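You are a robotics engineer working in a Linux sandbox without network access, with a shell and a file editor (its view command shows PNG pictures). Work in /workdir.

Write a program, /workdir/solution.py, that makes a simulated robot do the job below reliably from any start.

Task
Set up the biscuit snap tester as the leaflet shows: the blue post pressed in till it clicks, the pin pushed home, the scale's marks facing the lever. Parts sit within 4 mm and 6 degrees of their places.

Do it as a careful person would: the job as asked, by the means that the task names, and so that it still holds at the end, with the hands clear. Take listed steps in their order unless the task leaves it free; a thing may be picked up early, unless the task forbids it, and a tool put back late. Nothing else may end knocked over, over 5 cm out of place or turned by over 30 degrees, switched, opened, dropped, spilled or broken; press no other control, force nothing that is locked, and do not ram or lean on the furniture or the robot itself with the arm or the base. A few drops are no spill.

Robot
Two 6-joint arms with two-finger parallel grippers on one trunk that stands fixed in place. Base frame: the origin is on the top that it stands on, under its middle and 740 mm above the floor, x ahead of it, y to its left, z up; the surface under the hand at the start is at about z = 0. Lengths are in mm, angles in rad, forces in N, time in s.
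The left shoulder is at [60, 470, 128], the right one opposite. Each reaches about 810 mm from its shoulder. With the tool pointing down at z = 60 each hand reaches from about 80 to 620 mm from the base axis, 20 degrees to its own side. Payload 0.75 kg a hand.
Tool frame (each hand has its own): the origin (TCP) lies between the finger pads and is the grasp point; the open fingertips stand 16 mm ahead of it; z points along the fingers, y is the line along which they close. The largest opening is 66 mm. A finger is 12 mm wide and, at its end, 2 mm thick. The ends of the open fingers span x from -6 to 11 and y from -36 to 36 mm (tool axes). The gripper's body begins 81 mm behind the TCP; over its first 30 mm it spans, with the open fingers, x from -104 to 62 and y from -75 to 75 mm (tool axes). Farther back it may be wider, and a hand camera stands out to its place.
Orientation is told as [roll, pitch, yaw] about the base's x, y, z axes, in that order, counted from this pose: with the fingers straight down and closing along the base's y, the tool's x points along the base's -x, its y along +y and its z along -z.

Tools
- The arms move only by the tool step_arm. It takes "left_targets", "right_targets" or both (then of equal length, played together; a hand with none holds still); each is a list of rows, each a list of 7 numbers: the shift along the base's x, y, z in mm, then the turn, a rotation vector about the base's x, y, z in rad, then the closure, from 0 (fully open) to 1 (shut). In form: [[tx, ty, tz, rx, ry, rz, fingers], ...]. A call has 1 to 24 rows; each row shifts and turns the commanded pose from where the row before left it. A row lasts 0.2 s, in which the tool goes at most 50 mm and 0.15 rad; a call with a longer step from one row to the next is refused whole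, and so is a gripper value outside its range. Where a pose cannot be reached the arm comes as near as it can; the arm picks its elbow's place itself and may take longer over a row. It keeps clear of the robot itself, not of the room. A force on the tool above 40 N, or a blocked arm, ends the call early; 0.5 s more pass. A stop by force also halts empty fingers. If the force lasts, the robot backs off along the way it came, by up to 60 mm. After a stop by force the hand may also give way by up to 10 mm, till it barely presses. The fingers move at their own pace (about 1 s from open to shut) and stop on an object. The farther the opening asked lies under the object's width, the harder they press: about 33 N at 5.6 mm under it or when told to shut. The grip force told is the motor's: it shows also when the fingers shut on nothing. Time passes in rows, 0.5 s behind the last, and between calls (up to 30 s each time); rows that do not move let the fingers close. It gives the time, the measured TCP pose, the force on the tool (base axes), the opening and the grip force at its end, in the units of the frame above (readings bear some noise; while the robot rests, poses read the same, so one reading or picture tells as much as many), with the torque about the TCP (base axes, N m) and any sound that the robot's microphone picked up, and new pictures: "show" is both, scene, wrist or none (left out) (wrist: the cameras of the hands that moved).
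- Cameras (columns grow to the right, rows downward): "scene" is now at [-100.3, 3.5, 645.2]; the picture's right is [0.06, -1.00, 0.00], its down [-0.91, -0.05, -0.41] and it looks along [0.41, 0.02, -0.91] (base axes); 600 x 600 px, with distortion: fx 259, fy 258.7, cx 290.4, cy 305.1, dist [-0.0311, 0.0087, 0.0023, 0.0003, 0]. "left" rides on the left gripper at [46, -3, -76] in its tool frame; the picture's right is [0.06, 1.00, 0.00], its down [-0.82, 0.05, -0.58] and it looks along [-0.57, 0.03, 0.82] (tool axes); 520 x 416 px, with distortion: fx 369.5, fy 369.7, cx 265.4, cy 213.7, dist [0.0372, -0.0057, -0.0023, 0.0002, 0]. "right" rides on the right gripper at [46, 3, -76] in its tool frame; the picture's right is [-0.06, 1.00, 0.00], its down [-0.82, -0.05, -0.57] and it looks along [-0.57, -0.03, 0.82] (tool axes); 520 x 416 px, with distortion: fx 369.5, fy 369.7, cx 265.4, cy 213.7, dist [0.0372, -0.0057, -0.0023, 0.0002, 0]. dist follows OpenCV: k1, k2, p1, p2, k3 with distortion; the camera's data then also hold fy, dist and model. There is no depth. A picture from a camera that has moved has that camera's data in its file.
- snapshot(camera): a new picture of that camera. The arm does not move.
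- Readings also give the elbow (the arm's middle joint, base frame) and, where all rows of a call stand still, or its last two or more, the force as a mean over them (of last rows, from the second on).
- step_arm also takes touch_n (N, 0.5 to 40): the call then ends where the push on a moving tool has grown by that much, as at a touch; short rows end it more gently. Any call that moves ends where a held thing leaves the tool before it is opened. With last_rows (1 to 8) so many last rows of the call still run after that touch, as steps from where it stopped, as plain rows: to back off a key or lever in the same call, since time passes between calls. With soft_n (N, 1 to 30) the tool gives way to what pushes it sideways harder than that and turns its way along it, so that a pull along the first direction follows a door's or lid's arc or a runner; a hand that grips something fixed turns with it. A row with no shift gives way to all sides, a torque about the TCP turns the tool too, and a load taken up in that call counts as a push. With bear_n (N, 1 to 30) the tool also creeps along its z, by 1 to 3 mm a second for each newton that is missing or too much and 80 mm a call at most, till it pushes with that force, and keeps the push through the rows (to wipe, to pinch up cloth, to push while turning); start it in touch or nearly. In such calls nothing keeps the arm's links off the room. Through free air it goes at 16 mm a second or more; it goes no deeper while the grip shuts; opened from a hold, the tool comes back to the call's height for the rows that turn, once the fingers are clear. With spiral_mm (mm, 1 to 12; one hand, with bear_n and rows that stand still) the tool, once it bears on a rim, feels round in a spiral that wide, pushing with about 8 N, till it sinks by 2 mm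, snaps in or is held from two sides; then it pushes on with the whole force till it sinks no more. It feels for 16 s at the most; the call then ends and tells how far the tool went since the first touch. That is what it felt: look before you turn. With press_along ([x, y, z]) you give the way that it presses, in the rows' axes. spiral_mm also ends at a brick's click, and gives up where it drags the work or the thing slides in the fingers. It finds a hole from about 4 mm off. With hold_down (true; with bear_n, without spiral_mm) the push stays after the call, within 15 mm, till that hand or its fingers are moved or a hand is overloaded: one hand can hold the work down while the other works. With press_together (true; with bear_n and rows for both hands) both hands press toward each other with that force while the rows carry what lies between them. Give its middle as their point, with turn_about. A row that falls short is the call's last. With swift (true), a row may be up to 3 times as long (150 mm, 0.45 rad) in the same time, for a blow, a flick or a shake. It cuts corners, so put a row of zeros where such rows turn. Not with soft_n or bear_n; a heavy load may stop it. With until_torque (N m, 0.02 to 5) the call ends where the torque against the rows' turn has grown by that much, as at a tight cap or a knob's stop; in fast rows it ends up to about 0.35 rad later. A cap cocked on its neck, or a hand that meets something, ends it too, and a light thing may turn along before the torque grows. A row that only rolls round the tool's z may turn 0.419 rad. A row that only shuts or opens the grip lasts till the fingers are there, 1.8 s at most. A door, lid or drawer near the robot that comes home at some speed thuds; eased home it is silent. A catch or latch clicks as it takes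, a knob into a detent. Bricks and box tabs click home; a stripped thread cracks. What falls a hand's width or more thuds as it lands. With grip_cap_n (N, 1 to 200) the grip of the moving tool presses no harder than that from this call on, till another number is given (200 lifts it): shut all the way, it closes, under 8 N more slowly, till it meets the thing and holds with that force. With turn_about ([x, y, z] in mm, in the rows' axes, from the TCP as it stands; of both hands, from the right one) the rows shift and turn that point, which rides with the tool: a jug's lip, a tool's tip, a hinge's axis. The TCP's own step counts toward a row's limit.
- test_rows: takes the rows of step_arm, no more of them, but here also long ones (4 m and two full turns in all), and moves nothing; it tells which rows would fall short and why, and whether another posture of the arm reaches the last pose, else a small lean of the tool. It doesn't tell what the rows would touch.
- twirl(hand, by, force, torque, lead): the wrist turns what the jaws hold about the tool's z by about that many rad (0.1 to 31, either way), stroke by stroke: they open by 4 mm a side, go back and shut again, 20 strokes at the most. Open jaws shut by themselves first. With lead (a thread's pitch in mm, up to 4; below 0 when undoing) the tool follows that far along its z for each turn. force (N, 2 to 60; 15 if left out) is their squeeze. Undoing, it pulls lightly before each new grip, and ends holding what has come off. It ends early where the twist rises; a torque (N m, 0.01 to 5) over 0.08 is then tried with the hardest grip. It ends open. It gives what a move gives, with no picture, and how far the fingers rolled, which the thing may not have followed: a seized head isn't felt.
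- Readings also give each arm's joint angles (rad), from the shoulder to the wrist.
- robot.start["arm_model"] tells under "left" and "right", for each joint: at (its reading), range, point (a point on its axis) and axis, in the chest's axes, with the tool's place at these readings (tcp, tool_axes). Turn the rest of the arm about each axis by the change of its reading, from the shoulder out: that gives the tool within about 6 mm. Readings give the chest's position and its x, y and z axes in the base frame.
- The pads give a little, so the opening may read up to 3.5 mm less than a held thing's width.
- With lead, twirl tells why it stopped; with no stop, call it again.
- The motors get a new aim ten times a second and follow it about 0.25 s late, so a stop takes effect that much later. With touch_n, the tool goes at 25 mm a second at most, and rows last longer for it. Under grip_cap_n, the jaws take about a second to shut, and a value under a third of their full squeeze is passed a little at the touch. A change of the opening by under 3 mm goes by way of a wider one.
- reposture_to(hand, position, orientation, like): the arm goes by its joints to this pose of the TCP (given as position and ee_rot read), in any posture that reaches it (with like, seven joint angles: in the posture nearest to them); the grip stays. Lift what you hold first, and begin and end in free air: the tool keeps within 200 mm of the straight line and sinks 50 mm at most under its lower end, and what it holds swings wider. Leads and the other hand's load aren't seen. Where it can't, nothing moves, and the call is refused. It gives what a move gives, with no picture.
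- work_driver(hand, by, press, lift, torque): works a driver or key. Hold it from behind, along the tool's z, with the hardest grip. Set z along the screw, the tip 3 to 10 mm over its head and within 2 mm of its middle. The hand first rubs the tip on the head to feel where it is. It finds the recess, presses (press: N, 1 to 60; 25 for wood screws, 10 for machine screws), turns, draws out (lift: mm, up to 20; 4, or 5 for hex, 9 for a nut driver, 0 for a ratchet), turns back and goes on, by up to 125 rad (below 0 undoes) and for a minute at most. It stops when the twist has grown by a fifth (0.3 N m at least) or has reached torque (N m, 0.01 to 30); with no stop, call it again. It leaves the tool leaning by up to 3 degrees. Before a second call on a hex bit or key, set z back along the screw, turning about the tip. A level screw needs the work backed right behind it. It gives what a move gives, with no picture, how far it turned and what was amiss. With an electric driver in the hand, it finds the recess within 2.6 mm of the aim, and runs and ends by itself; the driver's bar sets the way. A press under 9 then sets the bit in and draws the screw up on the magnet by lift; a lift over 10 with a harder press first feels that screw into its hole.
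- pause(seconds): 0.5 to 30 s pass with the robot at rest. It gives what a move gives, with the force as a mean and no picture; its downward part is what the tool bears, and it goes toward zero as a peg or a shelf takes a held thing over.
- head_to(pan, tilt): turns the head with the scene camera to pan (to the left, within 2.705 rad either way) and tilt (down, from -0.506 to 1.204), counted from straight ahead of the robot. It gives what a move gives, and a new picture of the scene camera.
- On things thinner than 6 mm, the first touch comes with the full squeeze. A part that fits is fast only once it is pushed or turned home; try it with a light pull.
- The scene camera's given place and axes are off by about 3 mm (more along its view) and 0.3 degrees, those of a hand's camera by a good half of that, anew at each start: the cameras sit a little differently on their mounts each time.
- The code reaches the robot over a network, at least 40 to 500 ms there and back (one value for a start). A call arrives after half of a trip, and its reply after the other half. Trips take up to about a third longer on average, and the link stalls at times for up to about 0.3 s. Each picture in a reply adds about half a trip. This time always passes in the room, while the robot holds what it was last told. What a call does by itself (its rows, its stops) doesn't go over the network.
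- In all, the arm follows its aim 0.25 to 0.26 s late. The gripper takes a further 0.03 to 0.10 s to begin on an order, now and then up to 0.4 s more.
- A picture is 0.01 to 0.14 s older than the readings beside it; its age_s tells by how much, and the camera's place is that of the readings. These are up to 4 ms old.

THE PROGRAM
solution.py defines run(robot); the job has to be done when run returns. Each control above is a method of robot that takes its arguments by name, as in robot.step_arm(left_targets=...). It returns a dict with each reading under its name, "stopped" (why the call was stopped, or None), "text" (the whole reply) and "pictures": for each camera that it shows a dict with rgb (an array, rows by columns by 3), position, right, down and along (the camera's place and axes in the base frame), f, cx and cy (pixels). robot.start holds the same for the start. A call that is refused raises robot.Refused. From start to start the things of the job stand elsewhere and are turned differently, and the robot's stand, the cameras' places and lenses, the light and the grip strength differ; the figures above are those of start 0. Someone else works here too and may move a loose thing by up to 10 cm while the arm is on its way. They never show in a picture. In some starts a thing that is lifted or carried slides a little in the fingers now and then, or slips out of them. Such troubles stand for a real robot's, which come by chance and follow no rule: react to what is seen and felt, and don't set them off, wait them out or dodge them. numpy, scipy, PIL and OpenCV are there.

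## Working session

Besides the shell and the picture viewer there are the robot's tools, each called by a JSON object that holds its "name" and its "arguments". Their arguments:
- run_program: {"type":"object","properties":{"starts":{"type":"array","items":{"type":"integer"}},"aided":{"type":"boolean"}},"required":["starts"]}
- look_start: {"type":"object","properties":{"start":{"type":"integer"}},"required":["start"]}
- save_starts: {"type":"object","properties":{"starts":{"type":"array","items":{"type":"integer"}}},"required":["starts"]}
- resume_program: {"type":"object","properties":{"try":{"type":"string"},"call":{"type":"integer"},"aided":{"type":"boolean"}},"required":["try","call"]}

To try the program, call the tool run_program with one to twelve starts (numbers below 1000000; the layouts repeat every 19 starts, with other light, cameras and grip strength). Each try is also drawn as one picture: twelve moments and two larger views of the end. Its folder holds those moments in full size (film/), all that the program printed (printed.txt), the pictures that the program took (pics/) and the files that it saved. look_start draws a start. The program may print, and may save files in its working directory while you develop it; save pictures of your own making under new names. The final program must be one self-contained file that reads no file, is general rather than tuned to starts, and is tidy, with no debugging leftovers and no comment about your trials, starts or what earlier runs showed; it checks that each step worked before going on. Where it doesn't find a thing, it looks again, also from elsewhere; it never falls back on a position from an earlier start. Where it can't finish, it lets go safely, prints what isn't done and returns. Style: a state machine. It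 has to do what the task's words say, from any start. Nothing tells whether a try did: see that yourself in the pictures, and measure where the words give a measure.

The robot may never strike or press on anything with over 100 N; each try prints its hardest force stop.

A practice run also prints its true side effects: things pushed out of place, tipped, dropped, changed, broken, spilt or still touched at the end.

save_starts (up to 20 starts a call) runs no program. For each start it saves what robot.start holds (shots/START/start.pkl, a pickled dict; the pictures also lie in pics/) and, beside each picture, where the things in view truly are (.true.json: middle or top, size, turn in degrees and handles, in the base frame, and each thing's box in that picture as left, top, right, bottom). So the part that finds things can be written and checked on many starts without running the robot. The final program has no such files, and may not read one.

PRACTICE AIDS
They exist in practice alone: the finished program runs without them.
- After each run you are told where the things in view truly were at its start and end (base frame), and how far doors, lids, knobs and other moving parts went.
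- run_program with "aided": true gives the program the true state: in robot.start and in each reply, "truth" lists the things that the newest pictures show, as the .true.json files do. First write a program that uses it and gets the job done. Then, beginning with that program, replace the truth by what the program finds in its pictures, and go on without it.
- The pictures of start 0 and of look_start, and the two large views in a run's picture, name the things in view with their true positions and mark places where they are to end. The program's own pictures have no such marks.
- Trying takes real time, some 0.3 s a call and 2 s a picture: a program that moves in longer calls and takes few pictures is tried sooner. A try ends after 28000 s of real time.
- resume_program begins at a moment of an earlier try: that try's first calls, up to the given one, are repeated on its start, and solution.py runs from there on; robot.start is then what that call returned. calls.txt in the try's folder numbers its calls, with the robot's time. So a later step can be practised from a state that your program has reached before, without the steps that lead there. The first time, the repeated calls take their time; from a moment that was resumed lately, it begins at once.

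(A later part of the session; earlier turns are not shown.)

```bash
cd /workdir && cat src/78_fit* && cat dev/x_drop.py dev/build.py dev/lp && ls runs | tail -30
```

```text
# ---------------------------------------------------------------- seating a part

class Fitting:
    """The last millimetres of a step: the held part is lined up by sight and eased into its seat."""

    def __init__(self, arm, step):
        self.arm, self.world, self.step, self.kind = arm, arm.world, step, kind_of(step.part)

    @property
    def seat(self):
        return self.world.seat(self.step)

    def error(self, tip=np.eye(4)):
        """Where a frame on the part lies, and how it is turned, in the frame of the seat."""
        return offset(inv(self.seat) @ self.world.pose(self.step.part) @ tip, np.eye(4))

    def short(self):
        """How far the part still is from its seat, along its way in."""
        return -self.error()[:3] @ self.step.way

    def engaged(self, depth=-1.0):
        """Whether the part is this deep on its way in, so that it can only go on or back."""
        error = self.error()
        return self.short() < self.step.depth - depth and norm(np.cross(error[:3], self.step.way)) < 12 and norm(error[3:]) < 1

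    def bottom(self):
        """No part can be deeper than its seat: where it seems so, the belief is put right."""
        step, way = self.step, np.r_[self.step.way, 0, 0, 0]
        if self.short() < -0.5:
            raised_part = nudge(self.world.pose(step.part, step.host), (self.short() + 0.5) * way)
            self.world.fuse(step.part, step.host, raised_part, 25 * np.outer(way, way))

    def misfit(self):
        """Looks at the part in its seat, and tells how far off it is as a share of what is allowed; None if it does not show."""
        world, step, sight = self.world, self.step, glance(self.arm)
        loose = {"lever": X, "pin": Y}.get(step.part, 0 * X)  # the way in which nothing but the hand has placed it
        world.put(step.part, step.host, pose(step.seat + loose * self.error()[:3]), spread(0.5 + 2 * loose, 0.7))
        if step.host in ("lever", "carrier"):
            world.loosen("lever", spread(0.3, (0.3, 0.5, 0.3)))
        sight.see_laden("base", step.marks)
        if not sight.see(step.part, spread(3, 3), spread((4, 4, 12), 6)):
            return None
        self.bottom()
        error = self.error()
        return max(norm(error[:3]) / 4, norm(error[3:]) / (6 * DEG), -error[:3] @ loose / 2)

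    def before(self, short, aside=(0, 0, 0)):
        return self.seat @ pose(aside - short * np.array(self.step.way))

    def look(self):
        """Whether the tester shows where it is believed. The part's place in the fingers is renewed too."""
        sight = glance(self.arm)
        sight.see_load(self.arm)
        return sight.see_laden("base", self.step.marks)

    def line_up(self, short, tolerance, tries=6, aside=(0, 0, 0), tip=np.eye(4)):
        return self.arm.trim(self.arm.held @ tip, self.before(short, aside) @ tip, tolerance, tries)

    def go(self, wanted, tolerance, aside=(0, 0, 0), tip=np.eye(4), force=0.0):
        """Whether one stride takes the part on by a fair share of the wanted length."""
        start, push = self.short(), force * self.seat[:3, :3] @ self.step.way
        self.arm.stride(self.arm.held @ tip, self.before(start - wanted, aside) @ tip, tolerance, push)
        return start - self.short() > 0.3 * wanted

    def enter(self, stride, tolerance, tip=np.eye(4)):
        """Whether the part gets past the first touch. It goes on only while it is well in line."""
        stalls = 0
        for _ in range(14):
            if self.engaged(4) or stalls > 2:
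                break
            share = ramp(norm(np.cross(self.error(tip)[:3], self.step.way)), 1.6 + self.engaged(2), 0.7)
            went = self.go(share * (stride + 0.3 * stalls), tolerance, tip=tip)
            stalls = max(stalls + (share > 0.5) * (-1 if went else 1), 0)
        return self.engaged(3)

    def advance(self, short, stride, tolerance, aside=(0, 0, 0)):
        """Whether the part goes on to this distance from its seat, in strides and without force."""
        stalls = 0
        while self.short() > short + 1 and stalls < 3:
            left = self.short() - short
            stalls += not self.go(min(stride, left, 0.6 * left + 0.7), tolerance, aside, force=0.3 * stalls)
        return stalls < 3

    def back_out(self):
        self.arm.ease()
        way = self.seat[:3, :3] @ self.step.way
        for _ in range(8):
            left = self.step.depth + 7 - self.short()
            if left > 2:
                self.arm.press(np.eye(4), pose(-way * min(left, 12)) @ self.arm.pose)

    def run(self):
        """Whether the part went in far enough to let go of it."""
        way_in = {"biscuit": self.lay_biscuit, "lever": self.lay_lever, "pin": self.push_pin,
                  "large": self.thread, "medium": self.thread, "small": self.thread}.get(self.kind, self.plug)
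        for attempt in range(5 if way_in == self.plug else 3):
            if attempt or (way_in == self.plug and self.engaged()):
                self.back_out()
            if way_in(attempt):
                return True
            if self.step.host != "base" and not self.world.clicked:
                break
        return False

    def corners(self, slopes):
        """The corners toward which the arm can tilt the part; the one farthest from the camera is liked best."""
        ahead = -np.sign(carry(inv(self.seat), self.world.pose(self.arm.camera)[:3, 3]))
        ways = ahead * [(1, 1, 0), (1, -1, 0), (-1, 1, 0), (-1, -1, 0)]
        tools = [self.before(self.step.depth + 7) @ turn(np.cross(Z, way * slopes)) @ inv(self.arm.held) for way in ways]
        strains = self.arm.chain.strain(np.array([self.arm.chain.tool(self.arm.solve(tool)) for tool in tools]))
        return ways[np.argsort(strains + (0, 0.4, 0.8, 0.9))[:max(np.isfinite(strains).sum(), 1)]]

    def plug(self, attempt):
        """Tilted and set off, the part dips one corner into its pocket, slides to the pocket's corner and rights itself."""
        arm, depth, light = self.arm, self.step.depth, self.kind == "carrier"
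        foot, swing = (np.array([2.8, 2.8, 0]), 20) if light else (SHAPES[self.kind].high * (1, 1, 0), 0.5)
        slopes = np.minimum(np.where(foot < foot.max(), 1.75, 1.25) / (foot + 0.01), 9 * DEG)
        ways = self.corners(slopes)
        way = ways[max(attempt - 1, 0) % len(ways)]
        tip, inset, tilt = pose(way * foot), min(2.2, 0.4 * foot[:2].min()), np.cross(Z, way * slopes)

        def aim(inset, sunk, share=1.0):
            return self.seat @ tip @ pose((depth - sunk) * Z - inset * way, rot(share * tilt))

        def lean(goal, sideways, down):
            arm.press(arm.held @ tip, goal, self.seat[:3, :3] @ (sideways * way - down * Z) * (0.35 if light else 1))

        def sunk():
            return depth - self.error(tip)[2]

        def gaps():
            return (foot - self.error(tip)[:3] * way)[:2]

        arm.trim(arm.held @ tip, aim(inset, -7), (1.5, 1.5, 2, 1.2, 1.2, 2 * swing), 3)
        self.look()
        arm.trim(arm.held @ tip, aim(inset, -3), (0.9, 0.9, 1.5, 1.2, 1.2, swing), 5)
        for down in (0.3, 1):
            if sunk() < min(1.6, 0.2 * foot[:2].min()):
                lean(aim(inset, 3.5), 0, down)
        for sideways in (0.5, 1.2):
            if gaps().max() > 0.2 and gaps().min() > -1.2:
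                lean(aim(-0.5, 3.5), sideways, 1.2)
        if gaps().min() < -1.2 and sunk() < 0.8:
            return False
        for k in range(6):
            deeper = min(sunk() + 3, depth)
            lean(aim(-0.5, deeper, min(ramp(deeper, 9, 2), ramp(k, 3, 0))), 0.8 * ramp(sunk(), 8, 3), 1 + 0.6 * k)
            if self.short() < 0.8 + light or (k >= 2 and sunk() < 2.5):
                break
        for down in (2, 3, 0):
            self.look()
            if sunk() < 3 or not down or (self.short() < 1.2 + light and norm(self.error()[3:5]) < 2.5 * DEG):
                break
            lean(aim(0, depth, 0), 0, down)
        if self.short() > depth - 5 or norm(self.error()[3:5]) > 4 * DEG:
            return False
        for force in (6, 10, 14, 18):
            if self.kind == "pivot" and not self.world.clicked:
                arm.press(arm.held, self.seat, -force * Z)
        return True

    def lay_biscuit(self, _):
        self.line_up(self.step.depth + 5, (1, 1.5, 2, 1.5, 2, 1.5), 3)
        self.look()
        self.line_up(self.step.depth + 2, (0.6, 1, 1.2, 1, 2, 0.8))
        self.line_up(1, (0.9, 1.5, 1, 1.2, 3, 1.2), 3)
        return self.short() < 4

    def lay_lever(self, _):
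        """The lever sinks into the slots with its counterweight well clear of the post, then slides up to it."""
        if not self.engaged(12):
            aside, tolerance = (-5, 0, 0), (1, 0.6, 1, 1.2, 0.6, 0.3)
            self.line_up(self.step.depth + 8, (2, 1, 2, 1.5, 1, 0.6), 3, aside)
            self.look()
            self.line_up(self.step.depth + 4, (1.5, 0.6, 1.5, 1.2, 0.7, 0.3), 6, aside)
            if not self.advance(12, 6, tolerance, aside):
                return False
            self.look()
            self.advance(1.5, 6, tolerance, aside)
        stalls = 0
        for _ in range(7):
            start = self.error()[0]
            if abs(start) < 0.6 or stalls > 1:
                break
            wanted = np.clip(-start, -2.2, 2.2)
            self.arm.press(self.arm.held, self.before(min(self.short(), 1.5), X * (start + wanted)))
            stalls += (self.error()[0] - start) / wanted < 0.3
        return self.short() < 6

    def push_pin(self, _):
        """The pin bears slightly down on the post, so as not to lift it, and is wiggled where it sticks."""
        tip, stalls = pose(38 * Y), 0
        if not self.engaged(4):
            self.line_up(self.step.depth + 8, (1, 2, 1, 1, 10, 1), 4, tip=tip)
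            self.look()
            self.line_up(self.step.depth + 2.5, (0.6, 1.5, 0.5, 0.8, 10, 0.8), 7, tip=tip)
            if not self.enter(3, (0.6, 1, 0.5, 1.3, 10, 1.3), tip):
                return False
        while self.short() > 0.5 and stalls < (7 if self.short() > 2 else 2) and self.world.clicked:
            wiggle, inside = 0.7 * bool(stalls) * rot(2.2 * stalls * Y) @ X, pose((19 + self.short() / 2) * Y)
            went = self.go(min(6, 0.7 * self.short() + 1.2), (0.6, 1, 0.5, 0.9, 10, 0.9), wiggle - 0.3 * Z, inside, 0.4 * stalls)
            stalls = 0 if went else stalls + 1
        self.look()
        return self.short() < 11

    def thread(self, _):
        """A push on the lever's end would pull the blue post out, so a weight feels its way in short strides."""
        tolerance = (0.6, 0.6, 0.8, 1.8, 1.8, 25)
        if not self.engaged(4):
            self.line_up(self.step.depth + 7, (1.2, 1.2, 2, 1.5, 1.5, 15), 3)
            self.look()
            self.line_up(self.step.depth + 2.5, (0.6, 0.6, 1.5, 1.5, 1.5, 15))
            if not self.enter(1.7, tolerance):
                return False
        self.advance(0.5, 4, tolerance)
        return self.short() < 6

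# forced drops, to practise recovery: every part once, in the first rows of its first carry
class DR: todo=None; now=False; rng=None
@wrap(Job,'carry')
def _(f,s):
    if DR.todo is None:
        DR.rng=np.random.default_rng(int(abs(np.asarray(s.robot.start['pictures']['scene']['rgb']).sum()))%100000)
        DR.todo=set(x.part for x in STEPS)
    DR.now=s.part in DR.todo; DR.todo.discard(s.part)
    try: return f(s)
    finally: DR.now=False
@wrap(Job,'finish')
def _(f,s):
    if s.part in('cup','scale','large','medium') and s.part not in s.done and not s.arm.load and s.world.clicked|(s.part=='cup'):
        L('  GIVEUP',s.part); print('gave up',s.part)
        if s.part in('cup','scale'):
            s.done.append(s.part); s.world.missing.discard(s.part); s.scale_read=True
            for st in STEPS: st.marks=tuple(m for m in st.marks if m!=s.part)
            return State.CHOOSE
    return f(s)
@wrap(Arm,'send')
def _(f,s,orders,pace=1.0,rest=2,**o):
    if not DR.now: return f(s,orders,pace,rest,**o)
    DR.now=False; rows,_=s.rows(orders,pace); k=int(DR.rng.integers(0,11)); key=s.side+'_targets'; c=max(1-(s.width+10)/66,0)
    rows+=[[0.]*7]*16
    s.take(s.robot.step_arm(**{key:[r[:6]+[1.] for r in rows[:k]]+[r[:6]+[c] for r in rows[k:k+2]]+[[0.]*6+[c]]*2}))
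    L('  DROP',s.load,'row',k,'of',len(rows)-16,'at',s.world.pose(s.load)[:3,3],'low %.0f'%lowest(s.pose,s.balls()))
    s.take(s.robot.step_arm(**{key:[[0.]*6+[1.]]*3})); s.order,s.aim,s.aim_known=s.q,s.chain.tool(s.q),False; s.aim_at(s.q+s.leads(s.q).mean(0))
    raise Stopped
"""build.py [final] [truth] [resume=RUN:CALL] -> solution.py"""
import glob,sys,pickle,base64,zlib
s=''.join(open(f).read() for f in sorted(glob.glob('/workdir/src/*.py')))
if 'final' not in sys.argv:
    opt={a:True for a in sys.argv[1:] if '=' not in a}
    for a in sys.argv:
        if a.startswith('resume='):
            run,call=a[7:].split(':'); n,name,b=[x for x in pickle.load(open(glob.glob(f'/workdir/runs/{run}/states.pkl')[0],'rb')) if x[0]==int(call)][0]
            opt.update(n=n,name=name,state=base64.b64encode(zlib.compress(b)).decode())
    s+='\nOPT=%r\n'%opt+open('/workdir/dev/foot.py').read()
    for a in sys.argv:
        if a.startswith('extra='): s+=open(a[6:]).read()
compile(s,'solution.py','exec'); open('/workdir/solution.py','w').write(s); print(len(s.split('\n')),'lines')
#!/bin/bash
# short log: no joint columns
/workdir/dev/lg "$@" | sed -E 's/push \[[^]]*\] miss \[[^]]*\] F \[[^]]*\] at/push/; s/ sur / s/; s/ len / l/; s/ sc / /; s/see#/#/; s/ calls / c /'
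020_start46
020_start47
020_start51
020_start52
021_start48
021_start49
021_start50
021_start53
021_start54
021_start55
021_start56
021_start62
021_start64
021_start68
021_start69
021_start73
022_start68
023_start68
024_start76
024_start77
024_start78
024_start79
024_start80
024_start81
024_start82
024_start84
024_start85
024_start86
024_start89
024_start90
```

```bash
cd /workdir && cat dev/lg; grep -n "DROP\|PRESS_POST\|stopped\|snap\|pop" runs/024_start81/log.txt | head -30; echo; grep -n "DROP\|STOP\|stop" runs/024_start86/log.txt | head; cat dev/foot.py
```

```text
#!/bin/bash
# lg RUN from to [all]
awk -v a=$2 -v b=$3 '$1>=a&&$1<=b' /workdir/runs/$1/log.txt | { if [ -z "$4" ]; then grep -v -E 'see#.*(wide|base  sc 0\.9)'; else cat; fi; } | sed -E 's/^ *([0-9]+) +[0-9]+/\1/; s/  */ /g; s/\[ /[/g; s/ \]/]/g; s/([0-9])\. /\1 /g; s/([0-9])\.\]/\1]/g; s/-0([] ])/0\1/g; s/([[ -])0\./\1./g; s/ [0-9.]+s$//' | cut -c1-230
77:  63   200   DROP cup row 7 of 11 at [254.3 -75.7  55.4] low 55
113:  95   278   DROP support 1 row 3 of 22 at [258.2 118.3  56.4] low 55
165: 140   365   DROP support 2 row 5 of 23 at [476.7 202.2  68.3] low 67
230: 186   457   DROP guide row 4 of 29 at [293.8 245.2  37.6] low 37
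339: 280   675   DROP pivot row 4 of 11 at [204.6 101.3  53.8] low 53
427: 347   848 PRESS_POST pivot right
439: 357   876   !! step_arm stopped in row 11 (right hand): the force on the tool passed its limit at 42 N (the readings are from after the stop); the commanded pose is now the measured one {'stopped in row 11 (right hand)': 'the force on the tool passed its limit at 42 N (the readings are from after the stop); the commanded pose is now the measured one'} []
443: 360   880 PRESS_POST pivot right
451: 365   888 PRESS_POST pivot right

35:  22    72   DROP cup row 10 of 24 at [348.4 328.1 110.6] low 109
95:  71   179   DROP support 1 row 10 of 42 at [386.4 323.6  62.1] low 60
232: 176   424   DROP support 2 row 9 of 15 at [141.3 235.5  93.7] low 94
354: 272   640   DROP guide row 4 of 23 at [337.2 364.2  80.4] low 80
477: 371   883   DROP pivot row 4 of 31 at [380.5 127.4  39. ] low 38
485: 380   907   !! step_arm stopped in row 9 (left hand): the force on the tool passed its limit at 40 N (the readings are from after the stop); the commanded pose is now the measured one {'stopped in row 9 (left hand)': 'the force on the tool passed its limit at 40 N (the readings are from after the stop); the commanded pose is now the measured one'} []
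566: 443  1052   DROP biscuit row 5 of 19 at [299.8 417.2 126.6] low 126

# ======== dev footer
import pickle, time, traceback, sys
np.set_printoptions(precision=1,suppress=True,linewidth=200)
TN={'tester base':'base','guide post':'guide','biscuit support':'support','crumb cup':'cup','scale plate':'scale','finger biscuit':'biscuit','lever arm':'lever','pivot pin':'pin','weight carrier':'carrier','large weight':'large','medium weight':'medium','small weight':'small','pivot post':'pivot','leaflet':'leaflet','lever holder':'holder','biscuit rest':'rest'}
def tpose(t):
    n=TN[t['name']]; R=rot(Z*t['yaw']*DEG)
    off={'lever':[0,0,-6],'pin':[0,11,0]}.get(n,[0,0,t['size'][2]/2])
    p=np.array(t['centre'])-R@off
    if n not in('lever','pin') and t['tilt']==0: p[2]=t['foot_top_z'][0]
    return n,pose(p,R)
class DEV: free=True; log=None; n=0; clock=0; pics=[]; sees=[]; moves=[]; job=None; truth=None; states=[]; replies=[]
def L(*a): print('%4d %5.0f'%(DEV.n,DEV.clock),*a,file=DEV.log); DEV.log.flush()
def dd(e): return np.r_[e[:3],e[3:]/DEG]
class Spy:
    def __init__(s,r): s.r=r; s.start=r.start; s.Refused=r.Refused; s.keep(r.start)
    def keep(s,r):
        r2=dict(r); r2['pictures']={}
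        for c,p in (r.get('pictures') or {}).items():
            p['no']=len(DEV.pics); q=dict(p); q['rgb']=cv2.imencode('.jpg',np.asarray(p['rgb'])[...,2::-1],[cv2.IMWRITE_JPEG_QUALITY,97,cv2.IMWRITE_JPEG_SAMPLING_FACTOR,cv2.IMWRITE_JPEG_SAMPLING_FACTOR_444])[1]; q['call']=DEV.n; q['cam']=c; q['truth']=r.get('truth'); DEV.pics.append(q)
            DEV.truth=r.get('truth')
    def __getattr__(s,k):
        def f(**kw):
            r=getattr(s.r,k)(**kw); DEV.n+=1; DEV.clock=r.get('clock',DEV.clock); s.keep(r)
            extra={a:b for a,b in r.items() if a not in s.start and 'mean force' not in a and 'allow a turn' not in a and 'stops so far' not in a and 'hardest' not in a and a!='truth'}
            odd=[l for l in r['text'].split('\n') if l.split(':')[0] not in r]
            if extra or odd or r.get('stopped'): L('  !!',k,r.get('stopped'),extra,odd)
            return r
        return f
def wrap(cls,name):
    def deco(g):
        f=getattr(cls,name); setattr(cls,name,lambda s,*a,**k: g(f,s,*a,**k))
    return deco
@wrap(Sight,'__init__')
def _(f,s,world,camera,data,*a,**k): f(s,world,camera,data,*a,**k); s.no=data['no']
@wrap(Sight,'find')
def _(f,s,name,riders,slack=0):
    prior=s.world.pose(name,s.camera); t=time.process_time(); keep=[]; g=globals()['match']
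    def spy(*a,**k): keep.append(a); return g(*a,**k)
    globals()['match']=spy
    try: m=f(s,name,riders,slack)
    finally: globals()['match']=g
    R=np.kron(np.eye(2),prior[:3,:3].T); kinds={id(v):k for k,v in SHAPES.items()}
    DEV.sees.append(dict(no=s.no,name=name,riders=[(kind_of(r),s.world.pose(r,name)[:3,3]) for r in riders],prior=prior,cov=keep[0][3],T=m.T,score=m.score,parent=s.world.parent[name],screens=[(kinds.get(id(a),round(2*a.solids[0].low[1])),b,c) for a,b,c in keep[0][4]]))
    L('   see#%d p%d'%(len(DEV.sees)-1,s.no),name+'+'*len(riders),'wide' if np.ndim(slack) else '','sc %.2f sur %.0f len %.0f'%(m.score,m.surprise,m.length),dd(R@offset(m.T,prior)),'%.1fs'%(time.process_time()-t)); return m
@wrap(Search,'best')
def _(f,s,name): r=f(s,name); s.merit=r[0]; return r
@wrap(Search,'find')
def _(f,s,name):
    t=time.process_time(); r=f(s,name); T=s.world.pose(name)
    L('   search p%d'%s.sight.no,name,r,'%.2f'%s.merit,T[:3,3] if r else '','up %.2f'%T[2,2],'%.1fs'%(time.process_time()-t)); return r
@wrap(Sight,'sees_band')
def _(f,s): r=f(s); L('   band',r); return r
@wrap(Arm,'trim')
def _(f,s,tip,goal,tol,*a,**k):
    n=DEV.n; R=np.kron(np.eye(2),goal[:3,:3].T); e0=dd(R@offset(s.pose@tip,goal)); r=f(s,tip,goal,tol,*a,**k)
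    L('  trim %d calls %.1f'%(DEV.n-n,r),e0,'->',dd(R@offset(s.pose@tip,goal))); return r
@wrap(Arm,'press')
def _(f,s,*a,**k):
    DEV.free=False
    try: return f(s,*a,**k)
    finally: DEV.free=True
@wrap(Fitting,'go')
def _(f,s,*a,**k):
    DEV.free=False
    try: return f(s,*a,**k)
    finally: DEV.free=True
@wrap(Arm,'follow')
def _(f,s,path,pace=1.0,**k):
    q0,o0,free=s.q,s.order,DEV.free; f(s,path,pace,**k)
    DEV.moves.append(dict(n=DEV.n,side=s.side,q0=q0,o0=o0,edges=s.leads(s.q),pace=pace,path=np.array(path),q=s.q,o=s.order,free=free,load=s.load,force=s.reply.get(s.side+'_mean force')))
    j=DEV.job
    if not free: L('  push',(path[-1]-q0)*1e3,'miss',(s.q-path[-1])*1e3,'F',s.reply.get(s.side+'_mean force'),'at',dd(Fitting(s,j.step).error()) if s.load and j.move.spot is None else s.pose[:3,3])
@wrap(Arm,'shut')
def _(f,s,*a): f(s,*a); L('  shut',s.width,s.reply[s.side+'_gripper_force'])
@wrap(Arm,'open')
def _(f,s,w,*a): f(s,w,*a); L('  open %.1f'%w,s.width)
def hook(st):
    @wrap(Job,st.name.lower())
    def _(f,s):
        L(st.name,s.step.part if s.step else '',s.arm.side if s.arm else '')
        r=s.robot; s.robot=None
        for a in s.arms: a.robot=None; a.reply={k:v for k,v in a.reply.items() if k!='pictures'}
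        if st.name in('CHOOSE','FIT','FINISH','GRASP','RECOVER','CHECK'): DEV.states.append((DEV.n,st.name,dump(s)))
        s.robot=r
        for a in s.arms: a.robot=r
        out=f(s)
        if st.name in('CHOOSE','APPROACH') and s.move and out.name in('APPROACH','GRASP'):
            T=s.world.pose(s.part)@s.move.hold.T; L('  plan',s.part,s.move.arm.side,'w',s.move.hold.width,'lean %.0f cost %.1f'%(np.arctan2(-T[2,0],-T[2,2])/DEG,s.move.cost),T[:3,3],'spot',None if s.move.spot is None else s.move.spot[:3,3])
        if st.name=='CALIBRATE': L('  cal',np.array([offset(s.world.local[n],l)[3:]@a for n,l,a in zip(s.arm.nodes,s.arm.chain.links,Chain.AXES)])/DEG,offset(s.world.local[s.arm.nodes[0]],s.arm.chain.links[0])[:3])
        if st.name=='CHECK' and s.move.spot is None: L('  seat',dd(offset(s.world.pose(s.part,s.step.host),pose(s.step.seat))))
        return out
def dump(j):
    w=dict(j.world.__dict__); w['cov']=w['cov'].astype(np.float64)[np.triu_indices(len(w['cov']))]
    d={k:v for k,v in j.__dict__.items() if k not in('robot','world','arms','planner','step','move','arm')}
    return pickle.dumps(dict(world=w,job=d,arms=[{k:v for k,v in a.__dict__.items() if k not in('robot','world','chain')} for a in j.arms],step=STEPS.index(j.step) if j.step else None,arm=j.arms.index(j.arm) if j.arm else None,move=j.move and (j.move.hold.T,j.move.hold.width,j.move.spot,j.move.cost)))
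def restore(j,b):
    d=pickle.loads(b); n=6*len(d['world']['rows']); c=np.zeros((n,n)); c[np.triu_indices(n)]=d['world']['cov']; d['world']['cov']=c+np.triu(c,1).T
    j.world.__dict__.update(d['world']); j.__dict__.update(d['job'])
    for a,x in zip(j.arms,d['arms']): a.__dict__.update(x)
    j.step=None if d['step'] is None else STEPS[d['step']]; j.arm=None if d['arm'] is None else j.arms[d['arm']]
    j.move=d['move'] and Move(j.arm,Hold(d['move'][0],d['move'][1],0),*d['move'][2:])
def truth_survey(s):
    for a in s.arms: a.park()
    r=s.robot.head_to(pan=0,tilt=1.0); rng=np.random.default_rng(DEV.n); sup=[n for n in('support 1','support 2') if n not in s.done]
    for t in r['truth']:
        if t['name'] not in TN: continue
        n,W=tpose(t)
        if n=='support':
            if t['foot_top_z'][0]>3 or not sup: continue
            n=sup.pop(0)
        if n in s.done or (n=='base' and s.world.known('base')): continue
        s.world.stand(n,nudge(W,rng.standard_normal(6)*[2,2,0,0,0,(.5 if n in('base','lever','holder','leaflet') else 4)*DEG]),3,1 if n in('base','lever','holder') else 5)
    s.surveyed=s.scale_read=True; s.places=[]
    return State.CHOOSE
if OPT.get('truth'): Job.survey=truth_survey
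for _st in State:
    if _st is not State.END: hook(_st)
def run(robot):
    DEV.log=open('log.txt','w'); t0=time.time()
    try:
        spy=Spy(robot)
        if 'state' in OPT: spy.start=dict(spy.start,pictures={c:dict(right=X,down=Y,along=Z,position=Z) for c in('left','right')})
        j=DEV.job=Job(spy)
        if 'state' in OPT:
            import base64,zlib
            restore(j,zlib.decompress(base64.b64decode(OPT['state']))); DEV.n=OPT['n']; j.run(State[OPT['name']])
        else: j.run()
    except Exception: traceback.print_exc(file=sys.stdout); L(traceback.format_exc())
    finally:
        pickle.dump(dict(pics=DEV.pics,sees=DEV.sees,moves=DEV.moves),open('dev.pkl','wb')); pickle.dump(DEV.states,open('states.pkl','wb'))
        print('calls',DEV.n,'pics',len(DEV.pics),'sim',DEV.clock,'cpu %.0f real %.0f'%(time.process_time(),time.time()-t0))
```

```bash
cd /workdir && cat src/30_vision* src/15_kin*
```

```text
# ---------------------------------------------------------------- pictures

class Picture:
    """A camera picture, freed of its colour cast, with the maps that the searches use."""

    # hue, its tolerance, the usual least saturation, the least of a pale face
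    HUES = {"red": (2, 13, 0.36, 0.2), "green": (135, 55, 0.28, 0.1), "blue": (218, 25, 0.34, 0.14),
            "brass": (50, 18, 0.45, 0.3), "wood": (33, 15, 0.26, 0.22)}
    BINS = 8

    def __init__(self, data):
        rgb = np.asarray(data["rgb"], np.float32)[..., :3]
        few = rgb[::4, ::4].reshape(-1, 3)
        grey = few[(few.min(1) > 0.68 * few.max(1)) & (few.min(1) > 15) & (few.max(1) < 245)]
        cast = np.median(grey / grey.mean(1, keepdims=True), 0) if len(grey) > 200 else np.ones(3)
        self.rgb = cv2.GaussianBlur(rgb / cast.astype(np.float32), (0, 0), 0.6)
        self.size = np.array(rgb.shape[1::-1])
        self.focal = np.array([data["f"], data.get("fy", data["f"])])
        self.centre = np.array([data["cx"], data["cy"]])
        self.lens = np.array(data.get("dist", np.zeros(5)), float)
        self.maps = {}

    def halved(self):
        half = copy(self)
        half.rgb, half.focal, half.centre, half.maps = cv2.pyrDown(self.rgb), self.focal / 2, self.centre / 2, {}
        half.size = np.array(half.rgb.shape[1::-1])
        return half

    def project(self, points):
        depth = np.maximum(points[..., 2], 1.0)
        x, y = np.clip(points[..., 0] / depth, -2, 2), np.clip(points[..., 1] / depth, -2, 2)
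        k1, k2, p1, p2, k3 = self.lens
        r = x * x + y * y
        return np.stack([x * k + 2 * p1 * x * y + p2 * (r + 2 * x * x),
                         y * k + 2 * p2 * x * y + p1 * (r + 2 * y * y)], -1) * self.focal + self.centre

    def within(self, pixels, border=3):
        return np.all((pixels >= border) & (pixels < self.size - border), -1)

    def colour(self, name, pale=False):
        """How well each pixel suits a colour, from 0 to 1. Glossy faces that mirror something bright look pale."""
        if (name, pale) not in self.maps:
            hue, saturation, value = cv2.split(cv2.cvtColor(self.rgb + 3, cv2.COLOR_RGB2HSV))
            if name in self.HUES:
                middle, width, least, palest = self.HUES[name]
                slack = 3 / (saturation + 0.01) if pale else 0
                fit = (ramp(np.abs((hue - middle + 180) % 360 - 180) - slack, 1.3 * width, 0.8 * width)
                       * ramp(saturation / (palest if pale else least), 0.65, 1.15))
            else:
                table = np.percentile(value[::4, ::4], 35)
                fit = {"white": ramp(saturation, 0.38, 0.25) * ramp(value, 0.9 * min(table, 60), 1.5 * min(table, 60)),
                       "dark": ramp(saturation, 0.38, 0.25) * ramp(value, 150, 100),
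                       "metal": np.ones_like(value)}[name]
            self.maps[name, pale] = fit.astype(np.float32)
        return self.maps[name, pale]

    def edges(self):
        """For each direction, how near each pixel is to an edge with that normal."""
        if "edges" not in self.maps:
            gx, gy = (cv2.Sobel(self.rgb, cv2.CV_32F, *d, scale=1 / 8) for d in ((1, 0), (0, 1)))
            layers = np.stack([contrast(gx * np.cos(a) + gy * np.sin(a), self.rgb)
                               for a in np.arange(self.BINS, dtype=np.float32) * np.pi / self.BINS])
            best = layers.max(0) + 1e-6
            layers = (best / (best + 0.04) * ramp(layers / best, 0.75, 0.93)).astype(np.float32)
            self.maps["edges"] = np.stack([cv2.GaussianBlur(cv2.dilate(v, np.ones((3, 3))), (0, 0), 1.2) for v in layers])
        return self.maps["edges"]


def contrast(slope, rgb):
    """Edge strength from a colour slope: relative to the brightness, with changes of hue counting more."""
    light = slope.mean(-1)
    tint = ((slope - light[..., None]) ** 2).sum(-1)
    return np.sqrt(light ** 2 + 2 * tint) / (rgb.mean(-1) + 25)


def sample(image, pixels):
    pixels = pixels.astype(np.float32)
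    return cv2.remap(image, pixels[..., 0], pixels[..., 1], cv2.INTER_LINEAR, borderMode=cv2.BORDER_REPLICATE)


class Outline:
    """The edges of a shape at the pose T (camera frame) as they should show in a picture."""

    def __init__(self, picture, shape, T, screens=(), most=500):
        self.picture, self.T = picture, T
        rows = shape.outline(inv(T)[:3, 3])
        points = carry(T, rows[0])
        pixels = picture.project(points)
        along = picture.project(points + 0.1 * rows[1] @ T[:3, :3].T) - pixels
        length = norm(along) * 10 * shape.PITCH
        keep = np.flatnonzero(picture.within(pixels) & (points[:, 2] > 20) & (length > 0.1))
        for screen, place, grow in screens:
            back = inv(place)
            keep = keep[~screen.hides(back[:3, 3], carry(back, points[keep]), grow)]
        self.share = len(keep) / max(len(points), 1)
        length = np.minimum(length[keep], 5)
        self.length = length.sum()
        step = max(self.length / most, 1.0)
        keep = keep[np.flatnonzero(np.diff(np.r_[0, np.cumsum(length) // step]))]
        self.weight = self.length / max(len(keep), 1)
        self.local, self.tangent, out, self.colours, self.contour = (column[keep] for column in rows)
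        self.pixels, self.normal = pixels[keep], unit(along[keep, ::-1] * [1, -1])
        outward = picture.project(points[keep] + 0.1 * out @ T[:3, :3].T) - self.pixels
        self.normal *= np.where((outward * self.normal).sum(1) < 0, -1, 1)[:, None]

    def slopes(self, T):
        """How far each edge point lies along its normal at the pose T, and how that changes with T."""
        points = carry(T, self.local)
        moved = ((self.picture.project(points) - self.pixels) * self.normal).sum(1)
        n = self.normal * self.picture.focal / points[:, 2:]
        n = np.c_[n, -(n * points[:, :2]).sum(1) / points[:, 2]]
        return moved, np.c_[n, np.cross(points - T[:3, 3], n)]

    def tint(self, pixels, pale):
        """How well the picture has each edge's own colour at these pixels (one row for each edge point)."""
        fit = np.ones(pixels.shape[:2], np.float32)
        for name in set(self.colours):
            rows = self.colours == name
            fit[rows] = sample(self.picture.colour(name, pale), pixels[rows])
        return fit

    def crossings(self, reach):
        """Edges of the picture along each normal: their distances, their credit, and how much of the colour lies beyond."""
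        steps = np.arange(-reach - 3, reach + 3.1, 0.5)
        line = self.pixels[:, None] + steps[:, None] * self.normal[:, None]
        side = (self.normal[:, ::-1] * [1, -1])[:, None] * min(self.weight / 2.5, 1.5)
        rgb = sum(sample(self.picture.rgb, line + k * side) for k in (-1, 0, 1)) / 3
        slope = rgb[:, 6:-4] - rgb[:, 4:-6]
        sharp = contrast(slope, np.zeros(3))
        before, here, after = sharp[:, :-2], sharp[:, 1:-1], sharp[:, 2:]
        peak = (here > before) & (here >= after)
        where = steps[6:-6] + 0.25 * peak * (after - before) / np.maximum(2 * here - before - after, 1e-9)
        strength = contrast(slope, rgb[:, 5:-5])[:, 1:-1]
        inner, outer = self.tint(line[:, 2:-10], True), self.tint(line[:, 11:-1], False)
        vivid = (np.isin(self.colours, ("red", "green", "blue", "brass")) & self.contour)[:, None]
        credit = strength ** 2 / (strength ** 2 + 0.022 ** 2) * (0.15 + 0.85 * inner)
        return where, credit * peak, vivid * outer

    def best_shift(self, axes, reach):
        """The shift in the plane of two axes (camera frame, mm) that lays the outline best on the edges, and its score."""
        picture, rows = self.picture, slice(None, None, max(len(self.pixels) // 100, 1))
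        points, normal, colours = carry(self.T, self.local[rows]), self.normal[rows], self.colours[rows]
        pitch = 2 * points[:, 2].mean() / picture.focal[0]
        count = int(np.clip(reach / pitch, 3, 30))
        shifts = np.array(list(product(range(-count, count + 1), repeat=2))) @ axes * pitch
        at = picture.project((points[:, None] + shifts).astype(np.float32))
        layer = np.round(np.arctan2(normal[:, 1], normal[:, 0]) * picture.BINS / np.pi).astype(int) % picture.BINS
        u, v = np.clip(at + 0.5, 0, picture.size - 1).astype(int).transpose(2, 0, 1)
        tint = np.ones(u.shape, np.float32)
        for name in set(colours):
            same = colours == name
            tint[same] = sample(picture.colour(name, True), at[same] - 1.5 * normal[same, None])
        score = np.where(picture.within(at, 0), picture.edges()[layer[:, None], v, u] * (0.2 + 0.8 * tint), 0.3)
        score = np.average(score, 0, np.where(self.contour[rows], 1, 0.5)) - 0.04 * (norm(shifts) / count / pitch) ** 2
        return shifts[score.argmax()], score.max()


class Match:
    """A shape laid onto a picture's edges, starting at T and held to a prior pose by its covariance."""

    SWELL = 0.3  # pixels by which blur may widen or narrow a whole contour

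    def __init__(self, picture, shape, T, prior, cov, screens, widths=(3.0, 1.6, 0.9, 0.7)):
        self.T, self.score, self.length, self.share, self.surprise = T, 0.0, 0.0, 0.0, 0.0
        stiffness = np.linalg.inv(cov)
        for width in widths:
            outline = Outline(picture, shape, T, screens)
            if len(outline.pixels) < 12:
                return
            where, plain, beyond = outline.crossings(np.ceil(2.5 * width))
            credit = plain * (1 - 0.5 * beyond)
            trust = np.where(outline.contour, 1, 0.4) * outline.weight / 4
            for _ in range(4):
                moved, J = outline.slopes(T)
                gap = where - moved[:, None]
                near = credit * np.exp(-0.5 * (gap / width) ** 2)
                vote = (near * credit) ** 2
                miss = (vote * gap).sum(1) / (vote.sum(1) + 1e-12)
                weight = trust * near.max(1) / (near.max(1) + 0.15) / max(width, 0.8) ** 2
                swell = weight * outline.contour
                shared = J.T @ swell / (swell.sum() + 1 / self.SWELL ** 2)
                self.information = J.T @ (J * weight[:, None]) - np.outer(shared, J.T @ swell)
                self.pull = J.T @ (weight * miss) - shared * (swell @ miss)
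                step = np.linalg.solve(self.information + stiffness, self.pull - stiffness @ offset(T, prior))
                self.T, T = T, nudge(T, step)
        self.outline = outline
        self.hits = (plain * (1 - 0.25 * beyond) * np.exp(-0.5 * (gap / 1.1) ** 2)).max(1)
        self.score, self.length, self.share = np.average(self.hits, weights=trust), outline.length, outline.share
        self.surprise = offset(self.T, prior) @ stiffness @ offset(self.T, prior)

    @property
    def merit(self):
        return self.score - 0.003 * self.surprise

    @property
    def support(self):
        return self.score * self.length


def match(picture, shape, prior, cov, screens=()):
    """The best match of a shape near a prior pose (camera frame), searched as widely as cov asks."""
    best = Match(picture, shape, prior, prior, cov, screens)
    outline = Outline(picture, shape, prior, screens)
    if len(outline.pixels) < 12:
        return best
    draws = np.random.default_rng(0).standard_normal((24, 6)) @ np.linalg.cholesky(cov).T
    moves = np.array([picture.project(carry(nudge(prior, d), outline.local)) - outline.pixels for d in draws])
    sway = np.sqrt((moves.mean(1) ** 2).sum(1).mean())
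    warp = np.sqrt(((moves - moves.mean(1, keepdims=True)) ** 2).sum(2).mean())
    if sway + warp < 2.5:
        return best
    seeds = []
    for draw in [np.zeros(6)] + list(draws[:int(np.clip(4 * (warp - 1), 0, 24))]):
        T = nudge(prior, draw)
        middle, wanted = carry(T, outline.local.mean(0)), carry(prior, outline.local.mean(0))
        T[:3, 3] += wanted * middle[2] / wanted[2] - middle
        trial = Outline(picture, shape, T, screens, 200)
        if len(trial.pixels) >= 12:
            shift, score = trial.best_shift(np.array([X, Y]), 2.5 * sway * middle[2] / picture.focal[0])
            seeds.append((score, pose(shift) @ T))
    seeds.sort(key=lambda seed: -seed[0])
    return max([best] + [Match(picture, shape, T, prior, cov, screens, (4.0, 2.5, 1.5, 0.9, 0.7)) for _, T in seeds[:4]],
               key=lambda m: m.merit)


def camera_pose(data):
    left, _, right = np.linalg.svd(np.array([data["right"], data["down"], data["along"]]).T)
    return pose(data["position"], left @ right)


# ---------------------------------------------------------------- arm geometry

class Chain:
    """An arm's six joints: waist, shoulder, elbow, forearm roll, wrist pitch, wrist roll."""

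    CRANK, UPPER, FORE, HAND, REACH = 59.5, 300.0, 300.0, 200.0, 595.0
    AXES = (Z, Y, Y, Z, Y, Z)
    LOW = np.array([-2.7, -1.6, 0.57, -2.2, 0.25, -2.9])
    HIGH = np.array([2.7, 1.17, 2.9, 2.2, 2.12, 2.9])
    SPARE = np.array([0.1, 0.03, 0.1, 0.1, 0.06, 0.13])

    def __init__(self, shoulder):
        self.shoulder = np.array(shoulder, float)
        self.links = [pose(shift) for shift in
                      (self.shoulder, 0 * Z, (self.CRANK, 0, self.UPPER), self.FORE * Z, 0 * Z, 0 * Z, self.HAND * Z)]

    def frames(self, q, links):
        """The frame behind each joint, then the tool's."""
        frames = [np.eye(4)]
        for link, axis, angle in zip(links, self.AXES, q):
            frames.append(frames[-1] @ link @ turn(axis * angle))
        return frames[1:] + [frames[-1] @ links[-1]]

    def tool(self, q):
        return self.frames(q, self.links)[-1]

    def wrist(self, T):
        return T[..., :3, 3] - self.HAND * T[..., :3, 2] - self.shoulder

    def joints(self, T):
        """Joint angles for one tool pose or an array of them."""
        x, y, z = np.moveaxis(self.wrist(T), -1, 0)
        upper, crank = np.hypot(self.CRANK, self.UPPER), np.arctan2(self.CRANK, self.UPPER)
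        bend = np.arccos(np.clip((x * x + y * y + z * z - upper ** 2 - self.FORE ** 2) / (2 * upper * self.FORE), -1, 1))
        rise = np.arctan2(np.hypot(x, y), z) - np.arctan2(self.FORE * np.sin(bend), upper + self.FORE * np.cos(bend))
        waist, slope = np.arctan2(y, x), rise + bend
        across = np.stack([-np.sin(waist), np.cos(waist), 0 * waist], -1)
        along = np.stack([np.cos(waist) * np.sin(slope), np.sin(waist) * np.sin(slope), np.cos(slope)], -1)
        M = np.stack([np.cross(across, along), across, along], -2) @ T[..., :3, :3]
        return np.stack([waist, rise - crank, bend + crank, np.arctan2(M[..., 1, 2], M[..., 0, 2]),
                         np.arccos(np.clip(M[..., 2, 2], -1, 1)), np.arctan2(M[..., 2, 1], -M[..., 2, 0])], -1)

    def body_room(self, T):
        """How far the palm is from where the robot would stop it short of the arm's stand, or the forearm short of the mast."""
        q = self.joints(T)
        waist, rise = q[..., 0], q[..., 1] + np.arctan2(self.CRANK, self.UPPER)
        elbow = self.UPPER * np.stack([np.cos(waist) * np.sin(rise), np.sin(waist) * np.sin(rise), np.cos(rise)], -1)
        forearm = self.shoulder + np.linspace(elbow, self.wrist(T), 5)
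        mast = norm(np.cross(forearm - 27 * X, rot(-15 * DEG * Y) @ Z)).min(0) - 95
        return np.minimum(norm(T[..., :3, 3] - 80 * T[..., :3, 2] - self.shoulder + 58 * Z) - 180, mast)

    def strain(self, T):
        """A cost that grows near the ends of the arm's reach and is infinite beyond them."""
        q, reach, body = self.joints(T), norm(self.wrist(T)), self.body_room(T)
        room = np.minimum(q - self.LOW, self.HIGH - q).min(-1)
        cost = 1.5 * ramp(reach, 540, self.REACH) ** 2 + ramp(reach, 260, 180) + ramp(room, 0.2, 0) + 3 * ramp(body, 25, -25)
        return np.where((room > 0) & (body > -25), cost, np.inf)

    def nearest(self, T):
        """Joint angles that come as near to a tool pose as the arm can."""
        wrist = self.wrist(T)
        beyond = unit(wrist) * max(norm(wrist) - self.REACH - 4, 0)
        return np.clip(self.joints(pose(-beyond) @ T), self.LOW - self.SPARE, self.HIGH + self.SPARE)
```

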